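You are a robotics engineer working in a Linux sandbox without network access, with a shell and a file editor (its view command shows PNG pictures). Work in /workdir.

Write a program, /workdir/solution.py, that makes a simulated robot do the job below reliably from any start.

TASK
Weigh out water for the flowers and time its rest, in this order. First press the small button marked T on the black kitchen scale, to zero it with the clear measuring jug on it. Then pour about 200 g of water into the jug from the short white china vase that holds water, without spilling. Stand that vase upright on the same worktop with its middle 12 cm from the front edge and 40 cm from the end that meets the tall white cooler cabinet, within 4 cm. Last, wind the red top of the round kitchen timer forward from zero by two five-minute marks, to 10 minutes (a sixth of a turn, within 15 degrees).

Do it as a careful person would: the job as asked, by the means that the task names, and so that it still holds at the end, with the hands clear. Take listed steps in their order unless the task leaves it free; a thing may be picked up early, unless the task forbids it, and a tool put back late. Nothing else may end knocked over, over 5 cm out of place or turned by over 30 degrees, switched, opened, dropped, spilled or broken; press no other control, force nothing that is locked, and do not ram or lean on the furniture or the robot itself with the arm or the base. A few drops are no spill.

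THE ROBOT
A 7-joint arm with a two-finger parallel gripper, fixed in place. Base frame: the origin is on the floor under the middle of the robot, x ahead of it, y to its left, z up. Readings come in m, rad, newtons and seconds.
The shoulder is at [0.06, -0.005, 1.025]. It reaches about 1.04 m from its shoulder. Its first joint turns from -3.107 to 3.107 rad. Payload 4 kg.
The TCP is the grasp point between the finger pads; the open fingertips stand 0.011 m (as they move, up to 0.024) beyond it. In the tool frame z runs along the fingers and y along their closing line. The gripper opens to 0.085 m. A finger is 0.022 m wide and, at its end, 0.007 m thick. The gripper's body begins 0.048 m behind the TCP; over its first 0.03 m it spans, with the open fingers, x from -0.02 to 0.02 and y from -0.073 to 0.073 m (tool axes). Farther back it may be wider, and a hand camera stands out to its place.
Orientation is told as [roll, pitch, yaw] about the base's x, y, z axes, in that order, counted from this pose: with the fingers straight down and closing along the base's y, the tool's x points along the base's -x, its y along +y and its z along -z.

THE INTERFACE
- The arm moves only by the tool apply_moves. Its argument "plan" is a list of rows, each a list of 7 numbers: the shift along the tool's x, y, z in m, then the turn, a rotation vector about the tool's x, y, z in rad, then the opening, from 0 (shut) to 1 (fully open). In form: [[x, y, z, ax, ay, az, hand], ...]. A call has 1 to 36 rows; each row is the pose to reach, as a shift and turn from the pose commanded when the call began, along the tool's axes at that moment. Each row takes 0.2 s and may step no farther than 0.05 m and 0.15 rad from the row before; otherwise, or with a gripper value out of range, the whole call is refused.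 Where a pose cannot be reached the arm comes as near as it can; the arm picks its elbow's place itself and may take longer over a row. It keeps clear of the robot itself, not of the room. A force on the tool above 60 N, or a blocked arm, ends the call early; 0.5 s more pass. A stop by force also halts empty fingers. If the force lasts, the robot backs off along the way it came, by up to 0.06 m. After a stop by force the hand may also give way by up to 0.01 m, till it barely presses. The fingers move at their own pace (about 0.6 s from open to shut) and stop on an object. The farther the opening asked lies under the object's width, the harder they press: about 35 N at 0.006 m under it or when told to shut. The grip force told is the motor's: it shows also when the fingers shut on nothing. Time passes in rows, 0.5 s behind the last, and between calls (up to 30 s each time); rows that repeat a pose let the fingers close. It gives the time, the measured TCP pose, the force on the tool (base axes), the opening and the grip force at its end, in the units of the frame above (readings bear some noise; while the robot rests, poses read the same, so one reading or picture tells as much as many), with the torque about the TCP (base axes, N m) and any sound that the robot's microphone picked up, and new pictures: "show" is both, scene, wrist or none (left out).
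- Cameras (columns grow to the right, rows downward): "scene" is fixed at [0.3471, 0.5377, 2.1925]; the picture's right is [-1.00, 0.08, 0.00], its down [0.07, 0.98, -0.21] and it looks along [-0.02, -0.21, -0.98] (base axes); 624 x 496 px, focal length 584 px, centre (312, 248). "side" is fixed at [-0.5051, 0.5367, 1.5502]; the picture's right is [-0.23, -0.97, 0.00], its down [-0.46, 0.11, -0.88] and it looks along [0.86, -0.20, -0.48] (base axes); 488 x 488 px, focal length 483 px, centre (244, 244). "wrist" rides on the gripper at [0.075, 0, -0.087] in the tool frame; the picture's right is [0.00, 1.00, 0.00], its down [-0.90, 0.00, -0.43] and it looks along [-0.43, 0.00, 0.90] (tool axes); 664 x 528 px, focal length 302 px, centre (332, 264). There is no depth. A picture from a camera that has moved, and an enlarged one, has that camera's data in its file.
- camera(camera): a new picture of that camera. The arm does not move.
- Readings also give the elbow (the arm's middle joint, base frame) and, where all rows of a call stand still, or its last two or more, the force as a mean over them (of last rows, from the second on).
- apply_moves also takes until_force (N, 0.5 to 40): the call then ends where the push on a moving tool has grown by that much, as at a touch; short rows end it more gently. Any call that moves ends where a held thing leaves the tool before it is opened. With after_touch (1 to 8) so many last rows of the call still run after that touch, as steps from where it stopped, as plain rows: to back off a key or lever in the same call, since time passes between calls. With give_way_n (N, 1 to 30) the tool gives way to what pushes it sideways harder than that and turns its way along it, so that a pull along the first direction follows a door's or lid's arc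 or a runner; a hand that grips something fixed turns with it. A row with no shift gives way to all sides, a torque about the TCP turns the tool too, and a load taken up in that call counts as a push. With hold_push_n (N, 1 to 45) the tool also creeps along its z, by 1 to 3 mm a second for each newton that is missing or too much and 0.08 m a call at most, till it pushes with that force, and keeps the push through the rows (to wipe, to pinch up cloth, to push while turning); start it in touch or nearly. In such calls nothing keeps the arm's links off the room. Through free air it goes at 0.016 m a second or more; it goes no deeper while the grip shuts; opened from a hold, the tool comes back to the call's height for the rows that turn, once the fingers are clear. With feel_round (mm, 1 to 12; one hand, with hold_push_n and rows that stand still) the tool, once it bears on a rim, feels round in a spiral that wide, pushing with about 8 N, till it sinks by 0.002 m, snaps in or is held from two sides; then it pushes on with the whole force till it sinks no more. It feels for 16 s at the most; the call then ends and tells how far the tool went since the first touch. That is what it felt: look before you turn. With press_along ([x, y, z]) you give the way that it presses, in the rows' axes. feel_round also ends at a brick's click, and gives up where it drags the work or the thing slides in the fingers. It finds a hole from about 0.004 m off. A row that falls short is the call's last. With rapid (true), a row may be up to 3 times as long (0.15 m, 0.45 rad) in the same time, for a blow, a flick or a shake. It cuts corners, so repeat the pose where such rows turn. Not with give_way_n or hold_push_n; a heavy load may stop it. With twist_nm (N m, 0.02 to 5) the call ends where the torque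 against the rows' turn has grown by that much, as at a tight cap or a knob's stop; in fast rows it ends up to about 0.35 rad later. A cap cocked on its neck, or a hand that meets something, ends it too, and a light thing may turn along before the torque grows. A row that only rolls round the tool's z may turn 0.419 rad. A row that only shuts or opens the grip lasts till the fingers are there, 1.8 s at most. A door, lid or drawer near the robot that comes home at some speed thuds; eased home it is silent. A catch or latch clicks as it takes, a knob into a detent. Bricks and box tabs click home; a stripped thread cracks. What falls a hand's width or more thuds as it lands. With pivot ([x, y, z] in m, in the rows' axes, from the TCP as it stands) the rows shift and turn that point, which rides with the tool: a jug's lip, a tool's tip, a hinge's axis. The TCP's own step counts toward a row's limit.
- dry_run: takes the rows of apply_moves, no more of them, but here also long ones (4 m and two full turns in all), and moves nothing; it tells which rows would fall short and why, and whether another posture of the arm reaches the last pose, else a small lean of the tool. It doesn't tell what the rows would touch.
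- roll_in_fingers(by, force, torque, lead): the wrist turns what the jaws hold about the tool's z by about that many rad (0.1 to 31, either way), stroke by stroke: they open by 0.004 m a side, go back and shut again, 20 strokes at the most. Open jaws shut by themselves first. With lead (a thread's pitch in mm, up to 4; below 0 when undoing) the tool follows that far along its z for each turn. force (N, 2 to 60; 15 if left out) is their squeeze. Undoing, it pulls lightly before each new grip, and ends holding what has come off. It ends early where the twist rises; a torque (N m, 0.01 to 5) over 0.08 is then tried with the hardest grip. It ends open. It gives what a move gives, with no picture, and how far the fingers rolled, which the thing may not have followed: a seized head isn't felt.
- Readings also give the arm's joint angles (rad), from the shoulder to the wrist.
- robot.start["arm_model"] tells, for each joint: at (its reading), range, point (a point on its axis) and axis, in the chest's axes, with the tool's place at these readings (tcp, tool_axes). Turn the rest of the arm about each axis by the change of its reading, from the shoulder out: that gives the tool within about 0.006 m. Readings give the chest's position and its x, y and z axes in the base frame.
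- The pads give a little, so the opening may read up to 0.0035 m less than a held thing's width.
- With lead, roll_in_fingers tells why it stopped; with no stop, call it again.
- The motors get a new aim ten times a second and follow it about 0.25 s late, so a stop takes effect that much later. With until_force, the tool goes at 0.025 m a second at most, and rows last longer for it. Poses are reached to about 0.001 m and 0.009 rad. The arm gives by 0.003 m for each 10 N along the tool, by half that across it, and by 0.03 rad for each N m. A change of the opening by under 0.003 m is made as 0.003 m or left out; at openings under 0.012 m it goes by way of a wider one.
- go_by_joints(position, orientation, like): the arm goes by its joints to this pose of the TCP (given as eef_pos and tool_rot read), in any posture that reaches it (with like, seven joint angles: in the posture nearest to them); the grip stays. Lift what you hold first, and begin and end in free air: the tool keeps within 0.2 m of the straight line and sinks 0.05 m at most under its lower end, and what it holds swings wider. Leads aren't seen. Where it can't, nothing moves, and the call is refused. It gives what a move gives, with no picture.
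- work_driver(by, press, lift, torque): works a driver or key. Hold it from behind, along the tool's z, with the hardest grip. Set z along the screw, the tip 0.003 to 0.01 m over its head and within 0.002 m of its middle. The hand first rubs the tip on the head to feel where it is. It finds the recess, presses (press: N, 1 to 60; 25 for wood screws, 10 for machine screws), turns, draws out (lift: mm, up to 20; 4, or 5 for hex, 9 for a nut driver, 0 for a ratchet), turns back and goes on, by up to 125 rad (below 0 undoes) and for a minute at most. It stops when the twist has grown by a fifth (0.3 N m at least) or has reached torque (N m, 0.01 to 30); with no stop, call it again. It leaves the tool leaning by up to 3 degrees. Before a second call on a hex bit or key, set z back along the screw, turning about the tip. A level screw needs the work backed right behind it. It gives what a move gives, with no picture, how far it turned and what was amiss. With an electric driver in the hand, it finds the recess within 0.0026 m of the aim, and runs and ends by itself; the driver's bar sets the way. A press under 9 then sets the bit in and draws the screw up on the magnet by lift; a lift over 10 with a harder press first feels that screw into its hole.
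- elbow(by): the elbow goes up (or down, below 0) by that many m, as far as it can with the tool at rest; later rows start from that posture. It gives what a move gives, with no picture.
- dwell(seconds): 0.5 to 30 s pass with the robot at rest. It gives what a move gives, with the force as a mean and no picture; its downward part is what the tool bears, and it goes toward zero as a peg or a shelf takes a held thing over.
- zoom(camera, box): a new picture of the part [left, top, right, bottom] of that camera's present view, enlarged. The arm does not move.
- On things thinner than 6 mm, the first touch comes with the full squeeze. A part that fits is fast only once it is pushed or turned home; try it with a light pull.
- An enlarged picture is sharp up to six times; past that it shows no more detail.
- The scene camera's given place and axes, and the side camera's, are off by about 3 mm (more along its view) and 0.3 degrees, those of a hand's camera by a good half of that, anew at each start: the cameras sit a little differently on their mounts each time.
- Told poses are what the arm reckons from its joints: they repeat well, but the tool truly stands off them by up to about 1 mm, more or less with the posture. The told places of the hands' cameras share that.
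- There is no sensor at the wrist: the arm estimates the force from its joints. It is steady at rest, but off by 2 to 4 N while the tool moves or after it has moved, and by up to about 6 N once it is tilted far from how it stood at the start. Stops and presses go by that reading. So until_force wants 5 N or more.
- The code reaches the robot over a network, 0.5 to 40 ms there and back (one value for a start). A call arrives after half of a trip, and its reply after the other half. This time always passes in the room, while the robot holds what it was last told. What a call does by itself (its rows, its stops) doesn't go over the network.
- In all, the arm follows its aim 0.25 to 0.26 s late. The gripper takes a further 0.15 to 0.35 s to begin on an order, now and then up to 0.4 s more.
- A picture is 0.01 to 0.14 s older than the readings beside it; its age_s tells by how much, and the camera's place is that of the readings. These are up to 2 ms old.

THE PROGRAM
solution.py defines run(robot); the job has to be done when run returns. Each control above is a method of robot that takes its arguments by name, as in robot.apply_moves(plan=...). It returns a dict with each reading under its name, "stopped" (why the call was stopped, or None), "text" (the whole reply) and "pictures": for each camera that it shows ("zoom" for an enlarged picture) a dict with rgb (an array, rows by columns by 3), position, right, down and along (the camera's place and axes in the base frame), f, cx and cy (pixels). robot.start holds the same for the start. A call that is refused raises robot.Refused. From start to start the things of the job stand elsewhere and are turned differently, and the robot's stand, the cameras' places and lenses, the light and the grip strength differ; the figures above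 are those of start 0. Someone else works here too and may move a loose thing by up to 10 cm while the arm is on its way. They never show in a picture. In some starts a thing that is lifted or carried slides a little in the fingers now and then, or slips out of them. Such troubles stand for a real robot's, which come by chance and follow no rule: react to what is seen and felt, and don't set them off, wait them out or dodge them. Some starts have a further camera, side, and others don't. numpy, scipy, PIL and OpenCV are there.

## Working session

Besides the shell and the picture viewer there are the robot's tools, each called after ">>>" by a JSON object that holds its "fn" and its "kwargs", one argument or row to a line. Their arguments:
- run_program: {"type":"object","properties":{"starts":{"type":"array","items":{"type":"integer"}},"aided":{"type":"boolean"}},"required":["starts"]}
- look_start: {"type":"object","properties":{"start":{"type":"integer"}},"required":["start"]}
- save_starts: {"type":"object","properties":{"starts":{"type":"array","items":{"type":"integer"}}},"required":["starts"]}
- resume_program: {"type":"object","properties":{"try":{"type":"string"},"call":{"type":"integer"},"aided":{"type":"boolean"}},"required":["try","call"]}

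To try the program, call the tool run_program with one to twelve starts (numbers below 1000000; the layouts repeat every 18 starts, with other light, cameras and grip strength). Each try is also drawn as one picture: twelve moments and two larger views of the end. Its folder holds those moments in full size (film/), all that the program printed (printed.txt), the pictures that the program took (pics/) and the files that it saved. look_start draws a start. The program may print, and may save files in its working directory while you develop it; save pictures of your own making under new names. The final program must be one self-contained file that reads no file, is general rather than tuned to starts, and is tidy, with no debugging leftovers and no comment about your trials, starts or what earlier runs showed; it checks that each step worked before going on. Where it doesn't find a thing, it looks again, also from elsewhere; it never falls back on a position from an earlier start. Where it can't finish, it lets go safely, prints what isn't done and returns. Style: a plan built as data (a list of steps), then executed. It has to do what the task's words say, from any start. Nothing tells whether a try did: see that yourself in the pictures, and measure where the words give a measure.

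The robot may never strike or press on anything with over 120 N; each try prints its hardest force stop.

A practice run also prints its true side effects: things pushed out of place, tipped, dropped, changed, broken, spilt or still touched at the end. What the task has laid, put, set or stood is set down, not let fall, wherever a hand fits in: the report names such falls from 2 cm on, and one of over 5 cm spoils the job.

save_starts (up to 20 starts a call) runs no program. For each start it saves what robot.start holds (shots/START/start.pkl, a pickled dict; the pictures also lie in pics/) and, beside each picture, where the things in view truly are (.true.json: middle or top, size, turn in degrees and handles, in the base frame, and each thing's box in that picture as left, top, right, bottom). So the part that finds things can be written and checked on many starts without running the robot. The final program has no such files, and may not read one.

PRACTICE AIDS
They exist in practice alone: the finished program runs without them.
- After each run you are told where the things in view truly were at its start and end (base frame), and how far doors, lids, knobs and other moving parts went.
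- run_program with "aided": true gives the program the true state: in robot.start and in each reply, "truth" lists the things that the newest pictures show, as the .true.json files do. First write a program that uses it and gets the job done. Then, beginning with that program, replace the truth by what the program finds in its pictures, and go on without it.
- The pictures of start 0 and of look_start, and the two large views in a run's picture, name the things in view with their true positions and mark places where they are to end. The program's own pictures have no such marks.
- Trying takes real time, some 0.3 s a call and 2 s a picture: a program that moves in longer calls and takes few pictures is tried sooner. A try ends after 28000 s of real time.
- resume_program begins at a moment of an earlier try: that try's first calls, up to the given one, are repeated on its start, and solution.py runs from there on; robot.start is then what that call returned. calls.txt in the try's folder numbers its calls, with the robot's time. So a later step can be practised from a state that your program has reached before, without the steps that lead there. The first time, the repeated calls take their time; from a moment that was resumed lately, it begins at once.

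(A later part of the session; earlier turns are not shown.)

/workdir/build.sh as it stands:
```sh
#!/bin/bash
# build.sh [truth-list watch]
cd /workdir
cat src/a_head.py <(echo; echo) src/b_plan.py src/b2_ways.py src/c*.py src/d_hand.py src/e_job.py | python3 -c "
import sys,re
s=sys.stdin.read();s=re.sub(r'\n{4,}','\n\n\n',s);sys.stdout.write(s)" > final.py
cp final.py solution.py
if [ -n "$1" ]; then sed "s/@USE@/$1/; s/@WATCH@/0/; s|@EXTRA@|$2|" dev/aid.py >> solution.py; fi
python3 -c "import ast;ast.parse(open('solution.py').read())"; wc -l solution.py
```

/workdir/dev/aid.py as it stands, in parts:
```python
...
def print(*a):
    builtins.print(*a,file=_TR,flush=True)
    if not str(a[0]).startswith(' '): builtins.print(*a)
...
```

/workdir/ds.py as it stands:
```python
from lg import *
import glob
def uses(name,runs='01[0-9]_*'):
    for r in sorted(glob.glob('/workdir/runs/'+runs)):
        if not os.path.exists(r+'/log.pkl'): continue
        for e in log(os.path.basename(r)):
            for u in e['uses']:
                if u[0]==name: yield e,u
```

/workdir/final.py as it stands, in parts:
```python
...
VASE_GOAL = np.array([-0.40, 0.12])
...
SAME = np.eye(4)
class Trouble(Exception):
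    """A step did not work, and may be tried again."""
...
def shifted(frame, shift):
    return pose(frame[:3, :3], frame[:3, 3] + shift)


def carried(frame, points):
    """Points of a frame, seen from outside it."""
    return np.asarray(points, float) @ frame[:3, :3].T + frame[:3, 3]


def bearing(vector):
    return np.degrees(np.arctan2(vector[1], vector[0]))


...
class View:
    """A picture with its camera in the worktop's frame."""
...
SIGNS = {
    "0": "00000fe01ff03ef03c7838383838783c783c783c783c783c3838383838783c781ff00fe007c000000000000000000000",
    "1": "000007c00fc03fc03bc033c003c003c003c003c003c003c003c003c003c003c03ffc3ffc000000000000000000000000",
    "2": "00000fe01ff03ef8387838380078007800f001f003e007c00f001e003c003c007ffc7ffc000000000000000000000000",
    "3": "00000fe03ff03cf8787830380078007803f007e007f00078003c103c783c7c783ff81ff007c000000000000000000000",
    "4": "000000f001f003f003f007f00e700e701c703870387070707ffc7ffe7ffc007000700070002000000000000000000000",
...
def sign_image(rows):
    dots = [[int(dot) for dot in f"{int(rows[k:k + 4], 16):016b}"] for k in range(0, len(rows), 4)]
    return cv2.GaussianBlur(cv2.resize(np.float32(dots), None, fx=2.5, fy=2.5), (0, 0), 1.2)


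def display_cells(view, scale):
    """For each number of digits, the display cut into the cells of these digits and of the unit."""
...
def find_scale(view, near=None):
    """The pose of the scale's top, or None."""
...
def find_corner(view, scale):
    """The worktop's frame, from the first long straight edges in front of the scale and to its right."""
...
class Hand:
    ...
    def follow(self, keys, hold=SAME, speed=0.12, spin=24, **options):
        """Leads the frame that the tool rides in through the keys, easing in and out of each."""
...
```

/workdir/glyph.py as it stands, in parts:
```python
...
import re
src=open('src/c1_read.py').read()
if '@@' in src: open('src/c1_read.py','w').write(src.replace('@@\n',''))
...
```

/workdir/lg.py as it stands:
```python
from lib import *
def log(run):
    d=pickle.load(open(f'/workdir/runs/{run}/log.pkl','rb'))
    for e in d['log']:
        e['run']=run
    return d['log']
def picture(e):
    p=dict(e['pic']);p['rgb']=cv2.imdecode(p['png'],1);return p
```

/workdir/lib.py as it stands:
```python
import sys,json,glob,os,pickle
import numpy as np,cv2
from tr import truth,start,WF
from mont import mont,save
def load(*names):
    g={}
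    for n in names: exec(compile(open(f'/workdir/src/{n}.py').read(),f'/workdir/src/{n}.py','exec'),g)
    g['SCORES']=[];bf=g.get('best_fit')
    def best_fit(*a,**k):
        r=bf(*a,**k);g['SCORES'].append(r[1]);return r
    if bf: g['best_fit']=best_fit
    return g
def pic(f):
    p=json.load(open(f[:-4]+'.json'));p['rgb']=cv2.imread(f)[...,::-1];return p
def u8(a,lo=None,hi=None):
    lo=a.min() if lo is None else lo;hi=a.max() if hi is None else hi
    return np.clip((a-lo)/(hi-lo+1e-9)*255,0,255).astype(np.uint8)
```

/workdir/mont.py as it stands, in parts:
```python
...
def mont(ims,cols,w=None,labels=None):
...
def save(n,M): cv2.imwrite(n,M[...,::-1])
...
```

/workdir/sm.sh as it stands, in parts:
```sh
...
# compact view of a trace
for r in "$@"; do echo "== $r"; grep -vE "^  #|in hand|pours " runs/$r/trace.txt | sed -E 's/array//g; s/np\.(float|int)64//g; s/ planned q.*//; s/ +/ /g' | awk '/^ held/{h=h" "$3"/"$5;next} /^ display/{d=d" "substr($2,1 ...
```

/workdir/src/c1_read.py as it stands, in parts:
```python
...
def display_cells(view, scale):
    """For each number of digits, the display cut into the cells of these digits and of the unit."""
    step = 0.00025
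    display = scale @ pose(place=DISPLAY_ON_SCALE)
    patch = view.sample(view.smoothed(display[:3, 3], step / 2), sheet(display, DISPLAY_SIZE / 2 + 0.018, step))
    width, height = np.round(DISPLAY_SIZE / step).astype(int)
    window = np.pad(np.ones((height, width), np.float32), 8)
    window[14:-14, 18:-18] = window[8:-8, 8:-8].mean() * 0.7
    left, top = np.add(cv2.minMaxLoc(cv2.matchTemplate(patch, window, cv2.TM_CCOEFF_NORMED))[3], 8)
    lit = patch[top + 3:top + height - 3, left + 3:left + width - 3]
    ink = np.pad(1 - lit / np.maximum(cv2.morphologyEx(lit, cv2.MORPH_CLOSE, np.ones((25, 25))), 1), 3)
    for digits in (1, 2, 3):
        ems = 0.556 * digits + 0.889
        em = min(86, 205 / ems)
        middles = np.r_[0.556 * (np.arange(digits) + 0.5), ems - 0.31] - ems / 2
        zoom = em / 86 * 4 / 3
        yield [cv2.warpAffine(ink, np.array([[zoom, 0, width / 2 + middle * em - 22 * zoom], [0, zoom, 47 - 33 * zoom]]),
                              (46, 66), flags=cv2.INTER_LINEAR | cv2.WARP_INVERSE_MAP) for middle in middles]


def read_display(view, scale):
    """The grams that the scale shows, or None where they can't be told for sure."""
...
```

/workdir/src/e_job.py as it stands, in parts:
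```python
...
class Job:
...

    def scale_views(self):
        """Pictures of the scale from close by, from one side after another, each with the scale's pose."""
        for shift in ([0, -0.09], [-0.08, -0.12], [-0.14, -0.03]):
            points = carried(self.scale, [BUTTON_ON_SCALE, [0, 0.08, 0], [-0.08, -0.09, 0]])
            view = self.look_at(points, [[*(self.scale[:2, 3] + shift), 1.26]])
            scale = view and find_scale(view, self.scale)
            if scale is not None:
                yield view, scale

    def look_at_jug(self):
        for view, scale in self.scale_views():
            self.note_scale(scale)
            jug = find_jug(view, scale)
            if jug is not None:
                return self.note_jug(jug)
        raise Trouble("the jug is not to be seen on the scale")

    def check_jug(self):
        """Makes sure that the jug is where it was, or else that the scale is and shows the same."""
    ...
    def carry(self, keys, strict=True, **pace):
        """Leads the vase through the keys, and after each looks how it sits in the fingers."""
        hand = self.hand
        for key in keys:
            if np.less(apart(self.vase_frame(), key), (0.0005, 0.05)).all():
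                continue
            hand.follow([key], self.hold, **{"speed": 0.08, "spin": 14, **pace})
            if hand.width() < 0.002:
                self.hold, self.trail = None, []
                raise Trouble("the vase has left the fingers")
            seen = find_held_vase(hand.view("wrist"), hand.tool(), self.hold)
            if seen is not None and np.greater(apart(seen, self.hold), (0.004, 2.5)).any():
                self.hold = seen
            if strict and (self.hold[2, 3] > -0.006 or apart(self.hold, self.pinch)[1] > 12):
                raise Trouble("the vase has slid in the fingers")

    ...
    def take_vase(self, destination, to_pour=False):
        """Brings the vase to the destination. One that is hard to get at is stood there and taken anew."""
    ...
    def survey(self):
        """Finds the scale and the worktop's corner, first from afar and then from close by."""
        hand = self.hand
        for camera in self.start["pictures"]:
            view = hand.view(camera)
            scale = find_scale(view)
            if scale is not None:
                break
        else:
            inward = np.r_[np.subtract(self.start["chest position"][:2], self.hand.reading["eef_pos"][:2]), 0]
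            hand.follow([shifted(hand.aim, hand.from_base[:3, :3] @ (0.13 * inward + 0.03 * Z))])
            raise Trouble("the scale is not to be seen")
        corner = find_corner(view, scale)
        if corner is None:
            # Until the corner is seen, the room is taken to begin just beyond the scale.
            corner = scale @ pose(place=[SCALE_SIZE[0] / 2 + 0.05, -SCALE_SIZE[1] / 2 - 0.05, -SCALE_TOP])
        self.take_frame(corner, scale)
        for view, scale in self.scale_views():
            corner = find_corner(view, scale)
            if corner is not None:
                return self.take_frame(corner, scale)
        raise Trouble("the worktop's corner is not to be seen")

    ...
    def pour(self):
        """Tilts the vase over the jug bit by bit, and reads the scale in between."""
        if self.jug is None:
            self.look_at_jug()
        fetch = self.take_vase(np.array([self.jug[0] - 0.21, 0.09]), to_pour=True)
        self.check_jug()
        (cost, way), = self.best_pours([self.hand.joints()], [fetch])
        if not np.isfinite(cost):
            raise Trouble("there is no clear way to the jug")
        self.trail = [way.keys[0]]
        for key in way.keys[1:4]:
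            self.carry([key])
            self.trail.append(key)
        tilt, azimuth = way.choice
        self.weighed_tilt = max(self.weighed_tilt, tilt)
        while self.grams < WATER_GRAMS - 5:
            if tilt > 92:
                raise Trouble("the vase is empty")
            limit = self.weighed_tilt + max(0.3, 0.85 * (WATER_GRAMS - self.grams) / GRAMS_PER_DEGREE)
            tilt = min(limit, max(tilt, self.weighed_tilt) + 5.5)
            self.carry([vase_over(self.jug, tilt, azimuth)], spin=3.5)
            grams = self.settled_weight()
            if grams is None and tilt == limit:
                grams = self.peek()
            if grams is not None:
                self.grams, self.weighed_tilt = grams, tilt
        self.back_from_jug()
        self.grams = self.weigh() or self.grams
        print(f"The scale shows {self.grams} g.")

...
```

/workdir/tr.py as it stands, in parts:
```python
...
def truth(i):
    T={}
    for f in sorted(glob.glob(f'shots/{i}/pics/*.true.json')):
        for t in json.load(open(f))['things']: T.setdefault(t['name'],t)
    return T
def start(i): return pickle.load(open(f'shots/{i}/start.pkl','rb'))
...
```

View /workdir/runs/014_start14/film.png

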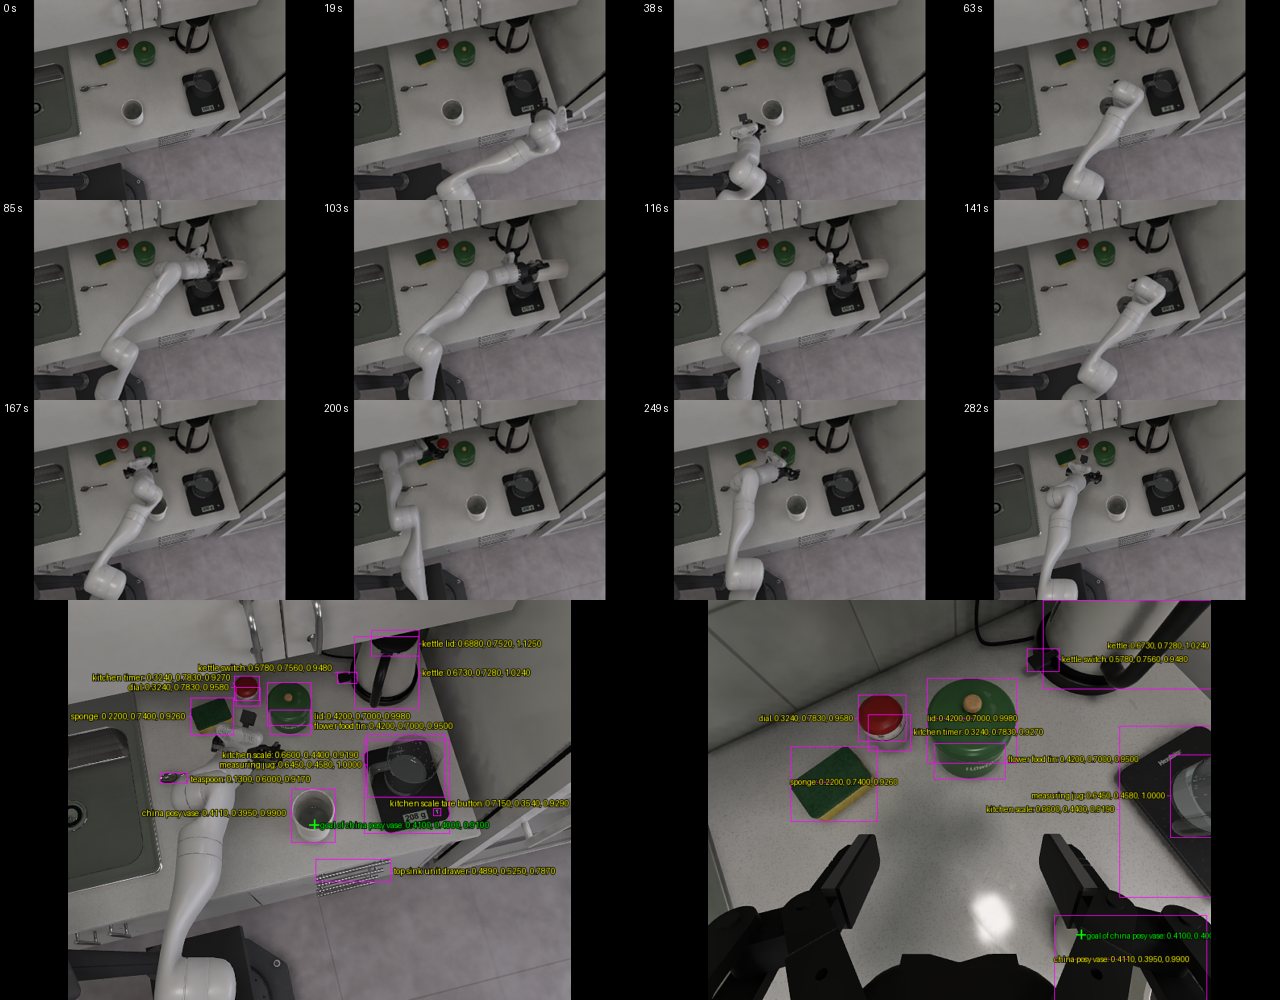

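```bash
cd /workdir && python3 - <<'EOF'
f='src/e_job.py'
s=open(f).read()
def between(a,b,new):
    global s
    i=s.index(a);j=s.index(b,i);s=s[:i]+new+s[j:]
def sub(a,b):
    global s
    assert s.count(a)==1,(a,s.count(a));s=s.replace(a,b)
sub("(0.004, 2.5)).any()","(0.008, 5)).any()")
sub("WATER_GRAMS - 5:","WATER_GRAMS - 6:")
sub('''    def scale_views(self):''','''    def spot_scale(self):
        """A picture that shows the scale, and its pose there. The hand draws back where it is in the way."""
        hand = self.hand
        for _ in range(2):
            for camera in self.start["pictures"]:
                view = hand.view(camera)
                scale = find_scale(view)
                if scale is not None:
                    return view, scale
            inward = (carried(hand.from_base, self.start["chest position"]) - hand.aim[:3, 3]) * [1, 1, 0]
            hand.follow([shifted(hand.aim, 0.13 * inward + 0.03 * Z)])
        raise Trouble("the scale is not to be seen")

    def scale_views(self):''')
between('''        hand = self.hand
        for camera in self.start["pictures"]:
            view = hand.view(camera)
            scale = find_scale(view)
            if scale is not None:
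                break''',"        corner = find_corner(view, scale)\n        if corner is None:","        view, scale = self.spot_scale()\n")
open(f,'w').write(s)
EOF
./build.sh none
```

```text
1483 solution.py
```

>>> {"fn": "run_program", "kwargs": {
  "starts": [1000,20011,300002,45678,777,98765]
}}

```text
start 1000: the program ran to its end; ended at 213 s after 113 calls; force stops 0; side effects: none; picture: runs/015_start1000/film.png
truly, at the start (base frame, m): kitchen scale tare button middle [0.544, 0.169, 0.929], slid to -0.0 (shut 0.0, open 0.002); china posy vase middle [0.29, 0.492, 0.99], turned 168.0 degrees; measuring jug middle [0.568, 0.292, 1.0], turned 135.0 degrees; right sink unit worktop top [0.509, 0.534, 0.91], turned -45.0 degrees; dial middle [0.537, 0.508, 0.958], turned to 0.0 degrees (shut 0.0, open 355.0); flower cooler door middle [0.824, -0.191, 0.956], turned to 0.0 degrees (shut 0.0, open 112.0)
truly, at the end (base frame, m): kitchen scale tare button middle [0.544, 0.169, 0.929], slid to -0.0 (shut 0.0, open 0.002); china posy vase middle [0.357, 0.419, 0.99], turned 170.0 degrees; measuring jug middle [0.568, 0.292, 1.0], turned 135.0 degrees; right sink unit worktop top [0.509, 0.534, 0.91], turned -45.0 degrees; dial middle [0.535, 0.508, 0.958], turned to 59.6 degrees (shut 0.0, open 355.0); kitchen scale middle [0.566, 0.269, 0.919], turned -45.0 degrees; kitchen timer middle [0.535, 0.508, 0.927], turned -134.0 degrees; lid middle [0.58, 0.622, 0.998], turned -45.0 degrees; top sink unit drawer middle [0.504, 0.45, 0.787], slid to 0.0 (shut 0.0, open 0.475); flower food tin middle [0.58, 0.622, 0.95], turned -45.0 degrees; kettle lid middle [0.806, 0.47, 1.125], turned to -0.0 degrees (shut 0.0, open 82.0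); kettle middle [0.779, 0.463, 1.024], turned -165.0 degrees; kettle switch middle [0.731, 0.55, 0.948], turned to 0.0 degrees (shut 0.0, open 14.0)
truly, parts that move: kitchen scale tare button slides from 0 (shut) to 2 (open) mm: -0 at the start, -0 to 1.7 on the way, -0 at the end; dial turns from 0 (shut) to 355 (open) degrees: 0 at the start, 0 to 61 on the way, 59.6 at the end; flower cooler door turns from 0 (shut) to 112 (open) degrees: 0 at the start, 0 to 0 on the way, 0 at the end; kettle lid turns from 0 (shut) to 82 (open) degrees: -0 at the start, -0 to -0 on the way, -0 at the end; top sink unit drawer slides from 0 (shut) to 475 (open) mm: 0 at the start, 0 to 0 on the way, 0 at the end; second sink unit drawer slides from 0 (shut) to 475 (open) mm: 0 at the start, 0 to 0 on the way, 0 at the end; kettle switch turns from 0 (shut) to 14 (open) degrees: 0 at the start, 0 to 0 on the way, 0 at the end
The scale shows 203 g.
The vase stands 0.1 cm from its place.
The timer's dial is wound by 59 degrees.
The job is done.

start 20011: the program ran to its end; ended at 190 s after 101 calls; force stops 0; side effects: none; picture: runs/015_start20011/film.png
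truly, at the start (base frame, m): kitchen scale tare button middle [0.508, 0.134, 0.929], slid to -0.0 (shut 0.0, open 0.002); china posy vase middle [0.243, 0.535, 0.99], turned -40.0 degrees; measuring jug middle [0.533, 0.256, 1.0], turned 135.0 degrees; right sink unit worktop top [0.474, 0.499, 0.91], turned -45.0 degrees; dial middle [0.518, 0.455, 0.958], turned to 0.0 degrees (shut 0.0, open 355.0); kitchen scale middle [0.53, 0.233, 0.919], turned -45.0 degrees; kitchen timer middle [0.518, 0.455, 0.927], turned 73.0 degrees
truly, at the end (base frame, m): kitchen scale tare button middle [0.508, 0.134, 0.929], slid to -0.0 (shut 0.0, open 0.002); china posy vase middle [0.324, 0.383, 0.99], turned -8.0 degrees; measuring jug middle [0.533, 0.256, 1.0], turned 135.0 degrees; right sink unit worktop top [0.474, 0.499, 0.91], turned -45.0 degrees; dial middle [0.519, 0.455, 0.958], turned to 60.3 degrees (shut 0.0, open 355.0); kitchen scale middle [0.53, 0.233, 0.919], turned -45.0 degrees; kitchen timer middle [0.519, 0.455, 0.927], turned 73.0 degrees; lid middle [0.544, 0.587, 0.998], turned -45.0 degrees; flower food tin middle [0.544, 0.587, 0.95], turned -45.0 degrees; kettle lid middle [0.771, 0.435, 1.125], turned to -0.0 degrees (shut 0.0, open 82.0); kettle middle [0.744, 0.428, 1.024], turned -165.0 degrees; kettle switch middle [0.695, 0.515, 0.948], turned to 0.0 degrees (shut 0.0, open 14.0)
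truly, parts that move: kitchen scale tare button slides from 0 (shut) to 2 (open) mm: -0 at the start, -0 to 1.8 on the way, -0 at the end; dial turns from 0 (shut) to 355 (open) degrees: 0 at the start, 0 to 61.6 on the way, 60.3 at the end; kettle lid turns from 0 (shut) to 82 (open) degrees: -0 at the start, -0 to -0 on the way, -0 at the end; kettle switch turns from 0 (shut) to 14 (open) degrees: 0 at the start, 0 to 0 on the way, 0 at the end
The scale shows 194 g.
The vase stands 0.1 cm from its place.
The timer's dial is wound by 61 degrees.
The job is done.

start 300002: the program ran to its end; ended at 260 s after 144 calls; force stops 0; side effects: none; picture: runs/015_start300002/film.png
truly, at the start (base frame, m): kitchen scale tare button middle [0.715, 0.354, 0.929], slid to -0.0 (shut 0.0, open 0.002); china posy vase middle [0.301, 0.398, 0.99], turned -141.0 degrees; measuring jug middle [0.645, 0.458, 1.0], turned -180.0 degrees; right sink unit worktop top [0.432, 0.588, 0.91], turned 0.0 degrees; dial middle [0.322, 0.78, 0.958], turned to 0.0 degrees (shut 0.0, open 355.0)
truly, at the end (base frame, m): kitchen scale tare button middle [0.715, 0.354, 0.929], slid to -0.0 (shut 0.0, open 0.002); china posy vase middle [0.409, 0.401, 0.99], turned -143.0 degrees; measuring jug middle [0.645, 0.458, 1.0], turned -180.0 degrees; right sink unit worktop top [0.432, 0.588, 0.91], turned 0.0 degrees; dial middle [0.325, 0.78, 0.958], turned to 56.3 degrees (shut 0.0, open 355.0); lid middle [0.42, 0.7, 0.998], turned 0.0 degrees; flower food tin middle [0.42, 0.7, 0.95], turned 0.0 degrees; sponge middle [0.22, 0.74, 0.926]; kitchen timer middle [0.325, 0.78, 0.927], turned 90.0 degrees; teaspoon middle [0.13, 0.6, 0.917], turned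 -180.0 degrees; kettle switch middle [0.578, 0.756, 0.948], turned to 0.0 degrees (shut 0.0, open 14.0); top sink unit drawer middle [0.489, 0.525, 0.787], slid to 0.0 (shut 0.0, open 0.475); kettle base plug middle [0.545, 0.886, 1.08], turned 0.0 degrees; kitchen scale middle [0.66, 0.44, 0.919], turned 0.0 degrees; kettle lid middle [0.688, 0.752, 1.125], turned to -0.0 degrees (shut 0.0, open 82.0); kettle middle [0.673, 0.728, 1.024], turned -120.0 degrees
truly, parts that move: kitchen scale tare button slides from 0 (shut) to 2 (open) mm: -0 at the start, -0 to 2 on the way, -0 at the end; dial turns from 0 (shut) to 355 (open) degrees: 0 at the start, 0 to 57.8 on the way, 56.3 at the end; kettle lid turns from 0 (shut) to 82 (open) degrees: -0 at the start, -0 to -0 on the way, -0 at the end; top sink unit drawer slides from 0 (shut) to 475 (open) mm: 0 at the start, 0 to 0 on the way, 0 at the end; second sink unit drawer slides from 0 (shut) to 475 (open) mm: 0 at the start, 0 to 0 on the way, 0 at the end; kettle switch turns from 0 (shut) to 14 (open) degrees: 0 at the start, 0 to 0 on the way, 0 at the end; tap spout turns from 0 (shut) to 60 (open) degrees: 0 at the start, 0 to 0 on the way, 0 at the end
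The scale shows 196 g.
The vase stands 0.2 cm from its place.
The timer's dial is wound by 60 degrees.
The job is done.

start 45678: the program ran to its end; ended at 213 s after 115 calls; force stops 0; side effects: none; picture: runs/015_start45678/film.png
truly, at the start (base frame, m): kitchen scale tare button middle [0.098, -0.473, 0.929], slid to -0.0 (shut 0.0, open 0.002); china posy vase middle [0.517, -0.279, 0.99], turned 147.0 degrees; measuring jug middle [0.221, -0.497, 1.0], turned 45.0 degrees; right sink unit worktop top [0.464, -0.439, 0.91], turned -135.0 degrees; dial middle [0.595, -0.17, 0.958], turned to 0.0 degrees (shut 0.0, open 355.0); kitchen timer middle [0.595, -0.17, 0.927], turned 45.0 degrees; teaspoon middle [0.686, -0.233, 0.917], turned 45.0 degrees
truly, at the end (base frame, m): kitchen scale tare button middle [0.098, -0.473, 0.929], slid to -0.0 (shut 0.0, open 0.002); china posy vase middle [0.346, -0.29, 0.99], turned -91.0 degrees; measuring jug middle [0.221, -0.497, 1.0], turned 45.0 degrees; right sink unit worktop top [0.464, -0.439, 0.91], turned -135.0 degrees; dial middle [0.597, -0.17, 0.958], turned to 60.2 degrees (shut 0.0, open 355.0); kitchen timer middle [0.597, -0.17, 0.927], turned 43.0 degrees; teaspoon middle [0.686, -0.233, 0.917], turned 45.0 degrees
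truly, parts that move: kitchen scale tare button slides from 0 (shut) to 2 (open) mm: -0 at the start, -0 to 1.7 on the way, -0 at the end; dial turns from 0 (shut) to 355 (open) degrees: 0 at the start, 0 to 61.1 on the way, 60.2 at the end; top sink unit drawer slides from 0 (shut) to 475 (open) mm: 0 at the start, 0 to 0 on the way, 0 at the end; kettle lid turns from 0 (shut) to 82 (open) degrees: -0 at the start, -0 to -0 on the way, -0 at the end; kettle switch turns from 0 (shut) to 14 (open) degrees: 0 at the start, 0 to 0 on the way, 0 at the end; vase cupboard light button slides from 0 (shut) to 2 (open) mm: -0 at the start, -0 to -0 on the way, -0 at the end
The scale shows 195 g.
The vase stands 0.1 cm from its place.
The timer's dial is wound by 61 degrees.
The job is done.

start 777: the program ran to its end; ended at 207 s after 105 calls; force stops 0; side effects: none; picture: runs/015_start777/film.png
truly, at the start (base frame, m): kitchen scale tare button middle [0.544, 0.098, 0.929], slid to -0.0 (shut 0.0, open 0.002); china posy vase middle [0.288, 0.472, 0.99], turned -32.0 degrees; measuring jug middle [0.568, 0.221, 1.0], turned 135.0 degrees; right sink unit worktop top [0.509, 0.464, 0.91], turned -45.0 degrees; dial middle [0.317, 0.793, 0.958], turned to 0.0 degrees (shut 0.0, open 355.0); kitchen scale middle [0.566, 0.198, 0.919], turned -45.0 degrees; flower cooler door middle [0.824, -0.261, 0.956], turned to 0.0 degrees (shut 0.0, open 112.0)
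truly, at the end (base frame, m): kitchen scale tare button middle [0.544, 0.098, 0.929], slid to -0.0 (shut 0.0, open 0.002); china posy vase middle [0.358, 0.344, 0.99], turned -2.0 degrees; measuring jug middle [0.568, 0.221, 1.0], turned 135.0 degrees; right sink unit worktop top [0.509, 0.464, 0.91], turned -45.0 degrees; dial middle [0.316, 0.793, 0.958], turned to 60.9 degrees (shut 0.0, open 355.0); teaspoon middle [0.304, 0.686, 0.917], turned 135.0 degrees; kitchen timer middle [0.316, 0.793, 0.927], turned -63.0 degrees; tap spout middle [0.149, 1.054, 1.182], turned to 0.0 degrees (shut 0.0, open 60.0); sponge middle [0.467, 0.721, 0.926]; tap lever middle [0.246, 1.067, 0.982], turned to -0.0 degrees (shut 0.0, open 40.0)
truly, parts that move: kitchen scale tare button slides from 0 (shut) to 2 (open) mm: -0 at the start, -0 to 1.7 on the way, -0 at the end; dial turns from 0 (shut) to 355 (open) degrees: 0 at the start, 0 to 62 on the way, 60.9 at the end; flower cooler door turns from 0 (shut) to 112 (open) degrees: 0 at the start, 0 to 0 on the way, 0 at the end; kettle lid turns from 0 (shut) to 82 (open) degrees: -0 at the start, -0 to -0 on the way, -0 at the end; top sink unit drawer slides from 0 (shut) to 475 (open) mm: 0 at the start, 0 to 0 on the way, 0 at the end; kettle switch turns from 0 (shut) to 14 (open) degrees: 0 at the start, 0 to 0 on the way, 0 at the end; second sink unit drawer slides from 0 (shut) to 475 (open) mm: 0 at the start, 0 to 0 on the way, 0 at the end; tap lever turns from 0 (shut) to 40 (open) degrees: -0 at the start, -0 to -0 on the way, -0 at the end
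The scale shows 199 g.
The vase stands 1.0 cm from its place.
The timer's dial is wound by 61 degrees.
The job is done.

start 98765: the program ran to its end; ended at 194 s after 108 calls; force stops 0; side effects: none; picture: runs/015_start98765/film.png
truly, at the start (base frame, m): kitchen scale tare button middle [0.544, 0.098, 0.929], slid to -0.0 (shut 0.0, open 0.002); china posy vase middle [0.296, 0.475, 0.99], turned -98.0 degrees; measuring jug middle [0.568, 0.221, 1.0], turned 135.0 degrees; right sink unit worktop top [0.509, 0.464, 0.91], turned -45.0 degrees; dial middle [0.158, 0.544, 0.958], turned to 0.0 degrees (shut 0.0, open 355.0); kitchen scale middle [0.566, 0.198, 0.919], turned -45.0 degrees; kettle lid middle [0.806, 0.399, 1.125], turned to -0.0 degrees (shut 0.0, open 82.0); kettle middle [0.779, 0.392, 1.024], turned -165.0 degrees
truly, at the end (base frame, m): kitchen scale tare button middle [0.544, 0.098, 0.929], slid to -0.0 (shut 0.0, open 0.002); china posy vase middle [0.359, 0.346, 0.99], turned -38.0 degrees; measuring jug middle [0.568, 0.221, 1.0], turned 135.0 degrees; right sink unit worktop top [0.509, 0.464, 0.91], turned -45.0 degrees; dial middle [0.158, 0.543, 0.958], turned to 59.2 degrees (shut 0.0, open 355.0); kitchen timer middle [0.158, 0.543, 0.927], turned 46.0 degrees; teaspoon middle [0.304, 0.686, 0.917], turned 135.0 degrees
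truly, parts that move: kitchen scale tare button slides from 0 (shut) to 2 (open) mm: -0 at the start, -0 to 1.7 on the way, -0 at the end; dial turns from 0 (shut) to 355 (open) degrees: 0 at the start, 0 to 60.8 on the way, 59.2 at the end; kettle lid turns from 0 (shut) to 82 (open) degrees: -0 at the start, -0 to -0 on the way, -0 at the end; top sink unit drawer slides from 0 (shut) to 475 (open) mm: 0 at the start, 0 to 0 on the way, 0 at the end; second sink unit drawer slides from 0 (shut) to 475 (open) mm: 0 at the start, 0 to 0 on the way, 0 at the end
The scale shows 197 g.
The vase stands 0.1 cm from its place.
The timer's dial is wound by 60 degrees.
The job is done.
```

```bash
cd /workdir && cat > chk.py <<'EOF'
"""errors of the detections in logged runs against the layout's truth"""
from lg import *
import re
globals().update(load('a_head'))
for r in sorted(sum([glob.glob('runs/'+p) for p in sys.argv[1:]],[])):
    if not os.path.exists(r+'/log.pkl'): continue
    n=int(r.split('start')[1]);i=n%18;T=truth(i);W=WF(i);Wi=np.linalg.inv(W);L=log(os.path.basename(r))
    tr=open(r+'/trace.txt').read()
    fr=Wi@L[-1]['to_base'];out={}
    true={'vase':carried(Wi,T['china posy vase']['centre'])[:2],'timer':carried(Wi,T['dial']['centre'])[:2],'jug':np.array([-.15,.178]),'tin':np.array([-.39,.42])}
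    for e in L:
        for name,a,t,g in e['uses']:
            if name=='held': true['vase']=VASE_GOAL;out.setdefault('held',[]).append('-' if g is None else '%.0f'%(-1000*g[2,3]))
            if name in true:
                out.setdefault(name,[]).append('-' if g is None else '%.0f'%(1000*np.linalg.norm(carried(Wi@e['to_base'],[*g,0])[:2]-true[name])))
            if name=='display': out.setdefault(name,[]).append(e['cam'][:2].replace('sc','')+('-' if g is None else str(g)))
            if name=='dial' and isinstance(g,tuple): out.setdefault(name,[]).append('-' if g[0] is None else '%.0f'%g[0]+('' if g[1] is None else '/%.0f'%g[1]))
    print(os.path.basename(r),'L%d'%i,'' if any(e['cam']=='side' for e in L) else '(side unused)','frame',(1000*fr[:2,3]).round(0),round(bearing(fr[:,0]),1),'|',' | '.join(k+' '+' '.join(v) for k,v in out.items()),[l for l in tr.split('\n') if l.startswith(('Could','While','Not'))] or '')
EOF
python3 chk.py '015_*'
```

```text
015_start1000 L10 (side unused) frame [-3. -2.] 0.2 | jug 4 14 | display 0 0 0 0 0 62 151 159 162 164 183 188 185 195 201 203 | timer 4 4 4 5 5 3 3 7 7 | tin 6 5 | vase 4 3 3 6 | held 30 29 30 30 30 29 28 29 29 29 28 29 28 29 29 30 30 | dial -179 -238 
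015_start20011 L13  frame [-1. -1.] -0.0 | jug 0 1 | display 0 - si0 0 0 0 54 147 191 196 194 194 | timer 1 2 2 1 2 1 1 1 1 | tin 7 6 | vase 1 1 2 2 | held 30 32 33 31 29 33 31 30 31 30 30 30 31 31 33 31 | dial -331 -392 
015_start300002 L14  frame [-2. -4.] -0.4 | jug 2 0 | display - si0 0 0 66 160 170 172 190 195 192 195 196 - si196 | timer 2 2 2 2 2 2 2 1 1 1 1 2 3 1 2 4 4 | tin 5 4 | vase 2 2 0 2 | held 31 31 31 26 30 26 28 26 25 26 25 29 26 26 31 | dial -356 -377 -397 -416 
015_start45678 L12 (side unused) frame [ 0. -0.] -0.2 | jug 2 3 | display 0 0 0 0 0 61 152 162 165 168 184 190 193 188 193 195 195 | timer 2 2 2 3 3 3 2 3 2 | tin 4 5 | vase 1 2 1 3 | held 31 28 31 28 28 31 31 31 30 31 29 29 31 30 30 31 32 | dial -271 -332 
015_start777 L3 (side unused) frame [1. 2.] -0.0 | jug 4 3 | display 0 0 0 0 0 54 144 195 202 199 | timer 5 4 4 5 5 6 5 7 6 | tin 10 11 | vase 4 3 3 8 | held 34 32 36 30 27 27 27 27 27 28 29 28 25 28 27 35 27 27 | dial -108/-109 -169/-108 
015_start98765 L17  frame [-0.  0.] 0.4 | jug 3 3 | display 0 0 0 - si0 - si0 - si57 6 si147 193 199 202 - si197 | timer 2 2 2 2 2 2 3 3 3 | tin 6 6 | vase 1 3 2 3 | held 30 30 30 29 27 27 29 30 30 26 26 29 27 30 30 28 | dial -359 -419 
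```

```bash
cd /workdir && cat > t.py <<'EOF'
from ds import *
globals().update(load('a_head','c0_view','c1_read'))
ims=[]
for e,u in uses('display','015_start98765'):
    if e['cam']=='scene' and u[3] in (None,6,193):
        print(e['n'],u[3]);ims.append(cv2.resize(picture(e)['rgb'],(300,300),interpolation=cv2.INTER_AREA))
        v=View(picture(e),np.linalg.inv(e['to_base']));signs={s:sign_image(r) for s,r in SIGNS.items()}
        for cells in display_cells(v,u[1][0]):
            print('   ',[(lambda f:(f[-1][1],round(float(f[-1][0]),2),round(float(f[-2][0]),2)))(sorted((cv2.matchTemplate(c,im,cv2.TM_CCOEFF_NORMED).max(),s) for s,im in signs.items())) for c in cells])
save('v/a.png',mont(ims,3))
EOF
python3 t.py
```

```text
46 None
    [('0', 0.76, 0.65), ('7', 0.31, 0.24)]
    [('4', 0.46, 0.43), ('6', 0.29, 0.29), ('7', 0.34, 0.23)]
    [('9', -0.04, -0.06), ('0', 0.73, 0.6), ('2', 0.25, 0.23), ('7', 0.38, 0.26)]
51 None
    [('1', 0.12, 0.11), ('g', 0.13, 0.08)]
    [('7', 0.12, 0.04), ('4', 0.2, 0.19), ('7', 0.13, 0.11)]
    [('7', 0.18, 0.08), ('9', 0.15, 0.14), ('2', 0.32, 0.16), ('3', 0.37, 0.36)]
56 None
    [('5', 0.3, 0.26), ('6', 0.3, 0.3)]
    [('7', 0.2, 0.05), ('1', 0.38, 0.21), ('g', 0.21, 0.12)]
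    [('7', 0.04, -0.04), ('5', 0.33, 0.28), ('g', 0.15, 0.02), ('1', 0.32, 0.3)]
61 6
    [('6', 0.92, 0.8), ('g', 0.89, 0.49)]
    [('8', 0.5, 0.46), ('2', 0.26, 0.26), ('6', 0.3, 0.29)]
    [('4', 0.96, 0.5), ('6', 0.96, 0.86), ('g', 0.32, 0.27), ('7', 0.44, 0.44)]
66 193
    [('9', 0.89, 0.79), ('6', 0.28, 0.27)]
    [('0', 0.48, 0.43), ('0', 0.32, 0.28), ('1', 0.29, 0.26)]
    [('1', 0.95, 0.58), ('9', 0.95, 0.82), ('3', 0.96, 0.83), ('g', 0.95, 0.5)]
77 None
    [('2', 0.31, 0.3), ('7', 0.39, 0.19)]
    [('0', 0.2, 0.18), ('5', 0.33, 0.33), ('7', 0.47, 0.32)]
    [('7', 0.35, 0.28), ('4', 0.31, 0.3), ('6', 0.3, 0.24), ('7', 0.35, 0.12)]
```

View /workdir/v/a.png

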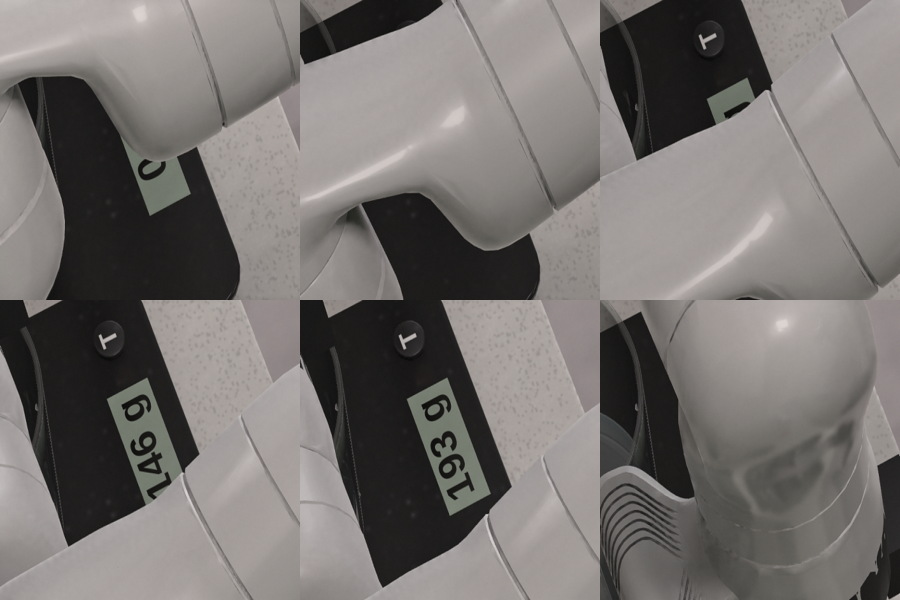

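```bash
cd /workdir && python3 - <<'EOF'
f='src/c1_read.py'
s=open(f).read()
def sub(a,b):
    global s
    assert s.count(a)==1,(a,s.count(a));s=s.replace(a,b)
sub('''    ink = np.pad(1 - lit / np.maximum(cv2.morphologyEx(lit, cv2.MORPH_CLOSE, np.ones((25, 25))), 1), 3)
''','''    blank = np.maximum(cv2.morphologyEx(lit, cv2.MORPH_CLOSE, np.ones((25, 25))), 1)
    if blank.mean(0).min() < 0.55 * np.median(blank):
        return
    ink = np.pad(1 - lit / blank, 3)
''')
sub('''    """For each number of digits, the display cut into the cells of these digits and of the unit."""''',
'''    """For each number of digits, the cells of these digits and of the unit; none unless all the display shows."""''')
open(f,'w').write(s)
f='src/e_job.py'
s=open(f).read()
sub('''        if self.jug is None:
            self.look_at_jug()
        fetch = self.take_vase(np.array([self.jug[0] - 0.21, 0.09]), to_pour=True)
        self.check_jug()
''','''        just_seen = self.jug is None
        if just_seen:
            self.look_at_jug()
        fetch = self.take_vase(np.array([self.jug[0] - 0.21, 0.09]), to_pour=True)
        if not just_seen:
            self.check_jug()
''')
open(f,'w').write(s)
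EOF
cat > t.py <<'EOF'
from ds import *
src=open('src/c1_read.py').read().replace("    if blank.mean(0).min()","    RAT.append(blank.mean(0).min()/np.median(blank))\n    if blank.mean(0).min()")
globals().update(load('a_head','c0_view'));RAT=[];exec(src)
R=[]
for e,u in uses('display','01[0-9]_*'):
    v=View(picture(e),np.linalg.inv(e['to_base']));g=read_display(v,u[1][0])
    if g!=u[3]: print(e['run'],e['n'],e['cam'],u[3],g,RAT[-1])
    if g is not None: R.append(RAT[-1])
print(len(R),np.percentile(R,[0,1,5,50]))
EOF
python3 t.py; python3 - <<'EOF'
import glob,os
print([ (os.path.basename(d)) for d in sorted(glob.glob('/workdir/shots/*')) if not glob.glob(d+'/pics/*side*png')], len(glob.glob('/workdir/shots/*')))
EOF
```

```text
015_start98765 61 scene 6 None 0.23612429
405 [0.79223937 0.90369879 0.93915733 0.97844434]
[] 18
```

>>> {"fn": "save_starts", "kwargs": {
  "starts": [18,19,20,22,23,24,25,26,27,28,31,32,500001,600002,700003,800004,900005,123456,234567,345678]
}}

```text
shots/18: start.pkl, pics/000_scene.true.json, pics/000_wrist.true.json, pics/000_side.true.json
shots/19: start.pkl, pics/000_scene.true.json, pics/000_wrist.true.json, pics/000_side.true.json
shots/20: start.pkl, pics/000_scene.true.json, pics/000_wrist.true.json, pics/000_side.true.json
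shots/22: start.pkl, pics/000_scene.true.json, pics/000_wrist.true.json, pics/000_side.true.json
shots/23: start.pkl, pics/000_scene.true.json, pics/000_wrist.true.json, pics/000_side.true.json
shots/24: start.pkl, pics/000_scene.true.json, pics/000_wrist.true.json, pics/000_side.true.json
shots/25: start.pkl, pics/000_scene.true.json, pics/000_wrist.true.json, pics/000_side.true.json
shots/26: start.pkl, pics/000_scene.true.json, pics/000_wrist.true.json, pics/000_side.true.json
shots/27: start.pkl, pics/000_scene.true.json, pics/000_wrist.true.json, pics/000_side.true.json
shots/28: start.pkl, pics/000_scene.true.json, pics/000_wrist.true.json, pics/000_side.true.json
shots/31: start.pkl, pics/000_scene.true.json, pics/000_wrist.true.json, pics/000_side.true.json
shots/32: start.pkl, pics/000_scene.true.json, pics/000_wrist.true.json, pics/000_side.true.json
shots/500001: start.pkl, pics/000_scene.true.json, pics/000_wrist.true.json, pics/000_side.true.json
shots/600002: start.pkl, pics/000_scene.true.json, pics/000_wrist.true.json, pics/000_side.true.json
shots/700003: start.pkl, pics/000_scene.true.json, pics/000_wrist.true.json, pics/000_side.true.json
shots/800004: start.pkl, pics/000_scene.true.json, pics/000_wrist.true.json, pics/000_side.true.json
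shots/900005: start.pkl, pics/000_scene.true.json, pics/000_wrist.true.json, pics/000_side.true.json
shots/123456: start.pkl, pics/000_scene.true.json, pics/000_wrist.true.json, pics/000_side.true.json
shots/234567: start.pkl, pics/000_scene.true.json, pics/000_wrist.true.json, pics/000_side.true.json
shots/345678: start.pkl, pics/000_scene.true.json, pics/000_wrist.true.json, pics/000_side.true.json
```

```bash
cd /workdir && for d in shots/*; do echo -n "$(basename $d):$(ls $d/pics | grep -c 'png') "; done; cat tr.py; cat t1.py
```

```text
0:3 1:3 10:3 11:3 12:3 123456:3 13:3 14:3 15:3 16:3 17:3 18:3 19:3 2:3 20:3 22:3 23:3 234567:3 24:3 25:3 26:3 27:3 28:3 3:3 31:3 32:3 345678:3 4:3 5:3 500001:3 6:3 600002:3 7:3 700003:3 8:3 800004:3 9:3 900005:3 import json,pickle,glob
def truth(i):
    T={}
    for f in sorted(glob.glob(f'shots/{i}/pics/*.true.json')):
        for t in json.load(open(f))['things']: T.setdefault(t['name'],t)
    return T
def start(i): return pickle.load(open(f'shots/{i}/start.pkl','rb'))
if __name__=='__main__':
  for i in range(18):
    T=truth(i);s=start(i)
    print(i,list(s['pictures']),s['eef_pos'],s['tool_rot'],s['chest position'],s['joint angles'], s['pictures']['scene']['position'],s['pictures']['wrist']['f'])
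    for n,t in T.items(): print('    ',n[:14],t.get('centre'),t.get('size',''),t.get('yaw',''),t.get('handles',''),t.get('pivot',''),t.get('now',''))
import numpy as np
def frame(T):
    """worktop frame: origin front corner at the cooler; u along the front away from cooler, v toward wall"""
    sc=T['kitchen scale'];a=np.radians(sc['yaw'])
    ex=np.array([np.cos(a),np.sin(a)]);ey=np.array([-np.sin(a),np.cos(a)])
    return np.array(sc['centre'][:2]),-ex,ey
def frame(T):
    if 'kitchen scale' in T:
        sc=T['kitchen scale'];a=np.radians(sc['yaw']);c=np.array(sc['centre'][:2])
    else:
        sc=T['measuring jug'];a=np.radians(sc['yaw']-180);c=None
    ex=np.array([np.cos(a),np.sin(a)]);ey=np.array([-np.sin(a),np.cos(a)])
    if c is None: c=np.array(sc['centre'][:2])+.015*ex-.018*ey
    return c,-ex,ey
def WF(i):
    """4x4 base<-worktop; origin at the front corner by the cooler, X toward the cooler, Y toward the wall"""
    o,u,v=frame(truth(i%18));M=np.eye(4);M[:2,0]=-u;M[:2,1]=v;M[:2,3]=o-.15*u-.16*v;return M
def camW(i,c):
    p=dict(start(i)['pictures'][c]);M=WF(i);R=M[:3,:3].T
    p['position']=R@(p['position']-M[:3,3])
    for k in('right','down','along'):p[k]=R@p[k]
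    return p
def proj(p,P):
    d=np.array(P,float)-p['position'];z=d@p['along'];return np.stack([p['cx']+p['f']*(d@p['right'])/z,p['cy']+p['f']*(d@p['down'])/z],-1)
def ray(p,u,v):
    d=p['along']+(u-p['cx'])/p['f']*p['right']+(v-p['cy'])/p['f']*p['down'];return d/np.linalg.norm(d)
def tri(obs):
    A=np.zeros((3,3));b=np.zeros(3)
    for i,c,u,v in obs:
        p=camW(i,c);d=ray(p,u,v);Q=np.eye(3)-np.outer(d,d);A+=Q;b+=Q@p['position']
    X=np.linalg.solve(A,b);return X.round(3),[np.linalg.norm(proj(camW(i,c),X)-[u,v]).round(1) for i,c,u,v in obs]
from ds import *
import time
globals().update(load('a_head','c0_view','c1_read','c2_find'))
def row(tag,v,Wi):
    W=np.linalg.inv(Wi);SCORES.clear();t=time.time();s=find_scale(v);o=f'{tag:14s} {SCORES[-1]:.2f} '
    if s is None: return o+'none'
    e=Wi@s;o+='scale %5.1f %5.1f %5.1f'%(*(1000*(e[:2,3]-[-.15,.16])),bearing(e[:,0]));SCORES.clear()
    c=find_corner(v,s)
    if c is None: return o+' corner none '+str(np.round(SCORES,2))
    e=Wi@c;return o+' | corner %5.1f %5.1f %5.1f'%(*(1000*e[:2,3]),bearing(e[:,0]))+' %s %.1fs'%(np.round(SCORES,2),time.time()-t)
for i in range(18):
    st=start(i);Wi=np.linalg.inv(WF(i))
    for c in('scene','side'):
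        if c in st['pictures']: print(row(f'{i} {c}',View(st['pictures'][c],SAME),Wi))
```

```bash
cd /workdir && cat > t1.py <<'EOF'
from ds import *
import time
globals().update(load('a_head','c0_view','c1_read','c2_find'))
def row(tag,v,Wi):
    SCORES.clear();s=find_scale(v);o=f'{tag:14s} {max(SCORES[1::2]):.2f} '
    if s is None: return o+'none'
    e=Wi@s;o+='scale %3.0f %3.0f %4.1f'%(*(1000*(e[:2,3]-[-.15,.16])),bearing(e[:,0]))
    c=find_corner(v,s)
    if c is None: return o+' corner none '
    e=Wi@c;return o+' | corner %3.0f %3.0f %4.1f'%(*(1000*e[:2,3]),bearing(e[:,0]))
for i in sorted(int(os.path.basename(d)) for d in glob.glob('shots/*')):
    if i<18: continue
    st=start(i);Wi=np.linalg.inv(WF(i))
    print(*[row(f'{i} L{i%18} {c[:2]}',View(st['pictures'][c],SAME),Wi) for c in('scene','wrist','side')],sep='  ||  ')
EOF
python3 t1.py | sed -E 's/ +/ /g'
```

```text
18 L0 sc 0.87 scale -5 -7 -0.2 | corner -5 -9 0.1 || 18 L0 wr 0.20 none || 18 L0 si 0.58 scale 9 3 0.5 | corner 12 -4 -0.3
19 L1 sc 0.79 scale -6 2 0.4 | corner -5 -0 -0.1 || 19 L1 wr 0.17 none || 19 L1 si 0.65 scale 1 -4 1.5 corner none 
20 L2 sc 0.88 scale 1 0 -0.1 | corner 0 1 0.4 || 20 L2 wr 0.21 none || 20 L2 si 0.24 none
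22 L4 sc 0.78 scale -0 4 0.1 | corner 0 1 -0.4 || 22 L4 wr 0.71 scale 1 -0 0.1 | corner -0 -5 -0.6 || 22 L4 si 0.14 none
23 L5 sc 0.89 scale 3 -2 0.2 | corner 2 -4 0.2 || 23 L5 wr 0.56 scale 2 2 0.1 | corner 4 2 0.3 || 23 L5 si 0.17 none
24 L6 sc 0.75 scale 5 -6 -1.3 | corner 3 -8 0.2 || 24 L6 wr 0.70 scale -1 2 -0.1 corner none || 24 L6 si 0.21 none
25 L7 sc 0.74 scale 4 4 0.2 | corner 5 1 -0.1 || 25 L7 wr 0.25 none || 25 L7 si 0.23 none
26 L8 sc 0.86 scale -2 2 -0.0 | corner -2 1 -0.0 || 26 L8 wr 0.19 none || 26 L8 si 0.14 none
27 L9 sc 0.88 scale 4 -3 -0.0 | corner 5 -5 -0.0 || 27 L9 wr 0.62 scale 1 -1 -0.0 | corner 0 -5 -0.5 || 27 L9 si 0.44 none
28 L10 sc 0.88 scale -4 -5 0.2 corner none || 28 L10 wr 0.19 none || 28 L10 si 0.15 none
31 L13 sc 0.84 scale 7 -8 -0.1 | corner 5 -12 -0.1 || 31 L13 wr 0.21 none || 31 L13 si 0.74 scale -7 -0 1.7 | corner -5 -0 0.2
32 L14 sc 0.82 scale -6 7 -0.2 | corner -7 7 0.0 || 32 L14 wr 0.22 none || 32 L14 si 0.36 none
123456 L12 sc 0.91 scale 8 3 -0.3 | corner 9 1 -0.1 || 123456 L12 wr 0.19 none || 123456 L12 si 0.28 none
234567 L9 sc 0.91 scale -4 -6 0.2 | corner -4 -7 0.2 || 234567 L9 wr 0.64 scale 3 5 -0.2 | corner 7 2 0.0 || 234567 L9 si 0.66 scale -8 -5 0.5 | corner -7 -6 -0.0
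345678 L6 sc 0.85 scale 4 -3 -0.3 | corner 4 -5 0.2 || 345678 L6 wr 0.48 scale -1 -0 0.8 | corner 1 -2 0.0 || 345678 L6 si 0.20 none
500001 L15 sc 0.81 scale 4 -7 -0.2 | corner 1 -12 -0.5 || 500001 L15 wr 0.72 scale 2 -2 0.1 | corner 4 -5 0.1 || 500001 L15 si 0.30 none
600002 L8 sc 0.76 scale -9 -1 0.2 | corner -8 -4 0.2 || 600002 L8 wr 0.26 none || 600002 L8 si 0.59 scale -1 3 -1.2 corner none 
700003 L1 sc 0.82 scale -4 -7 -0.5 | corner -7 -10 -0.2 || 700003 L1 wr 0.21 none || 700003 L1 si 0.19 none
800004 L12 sc 0.89 scale -4 -3 0.3 | corner -1 -4 0.5 || 800004 L12 wr 0.20 none || 800004 L12 si 0.14 none
900005 L5 sc 0.63 scale -2 -11 0.1 | corner -1 -11 0.1 || 900005 L5 wr 0.21 none || 900005 L5 si 0.19 none
```

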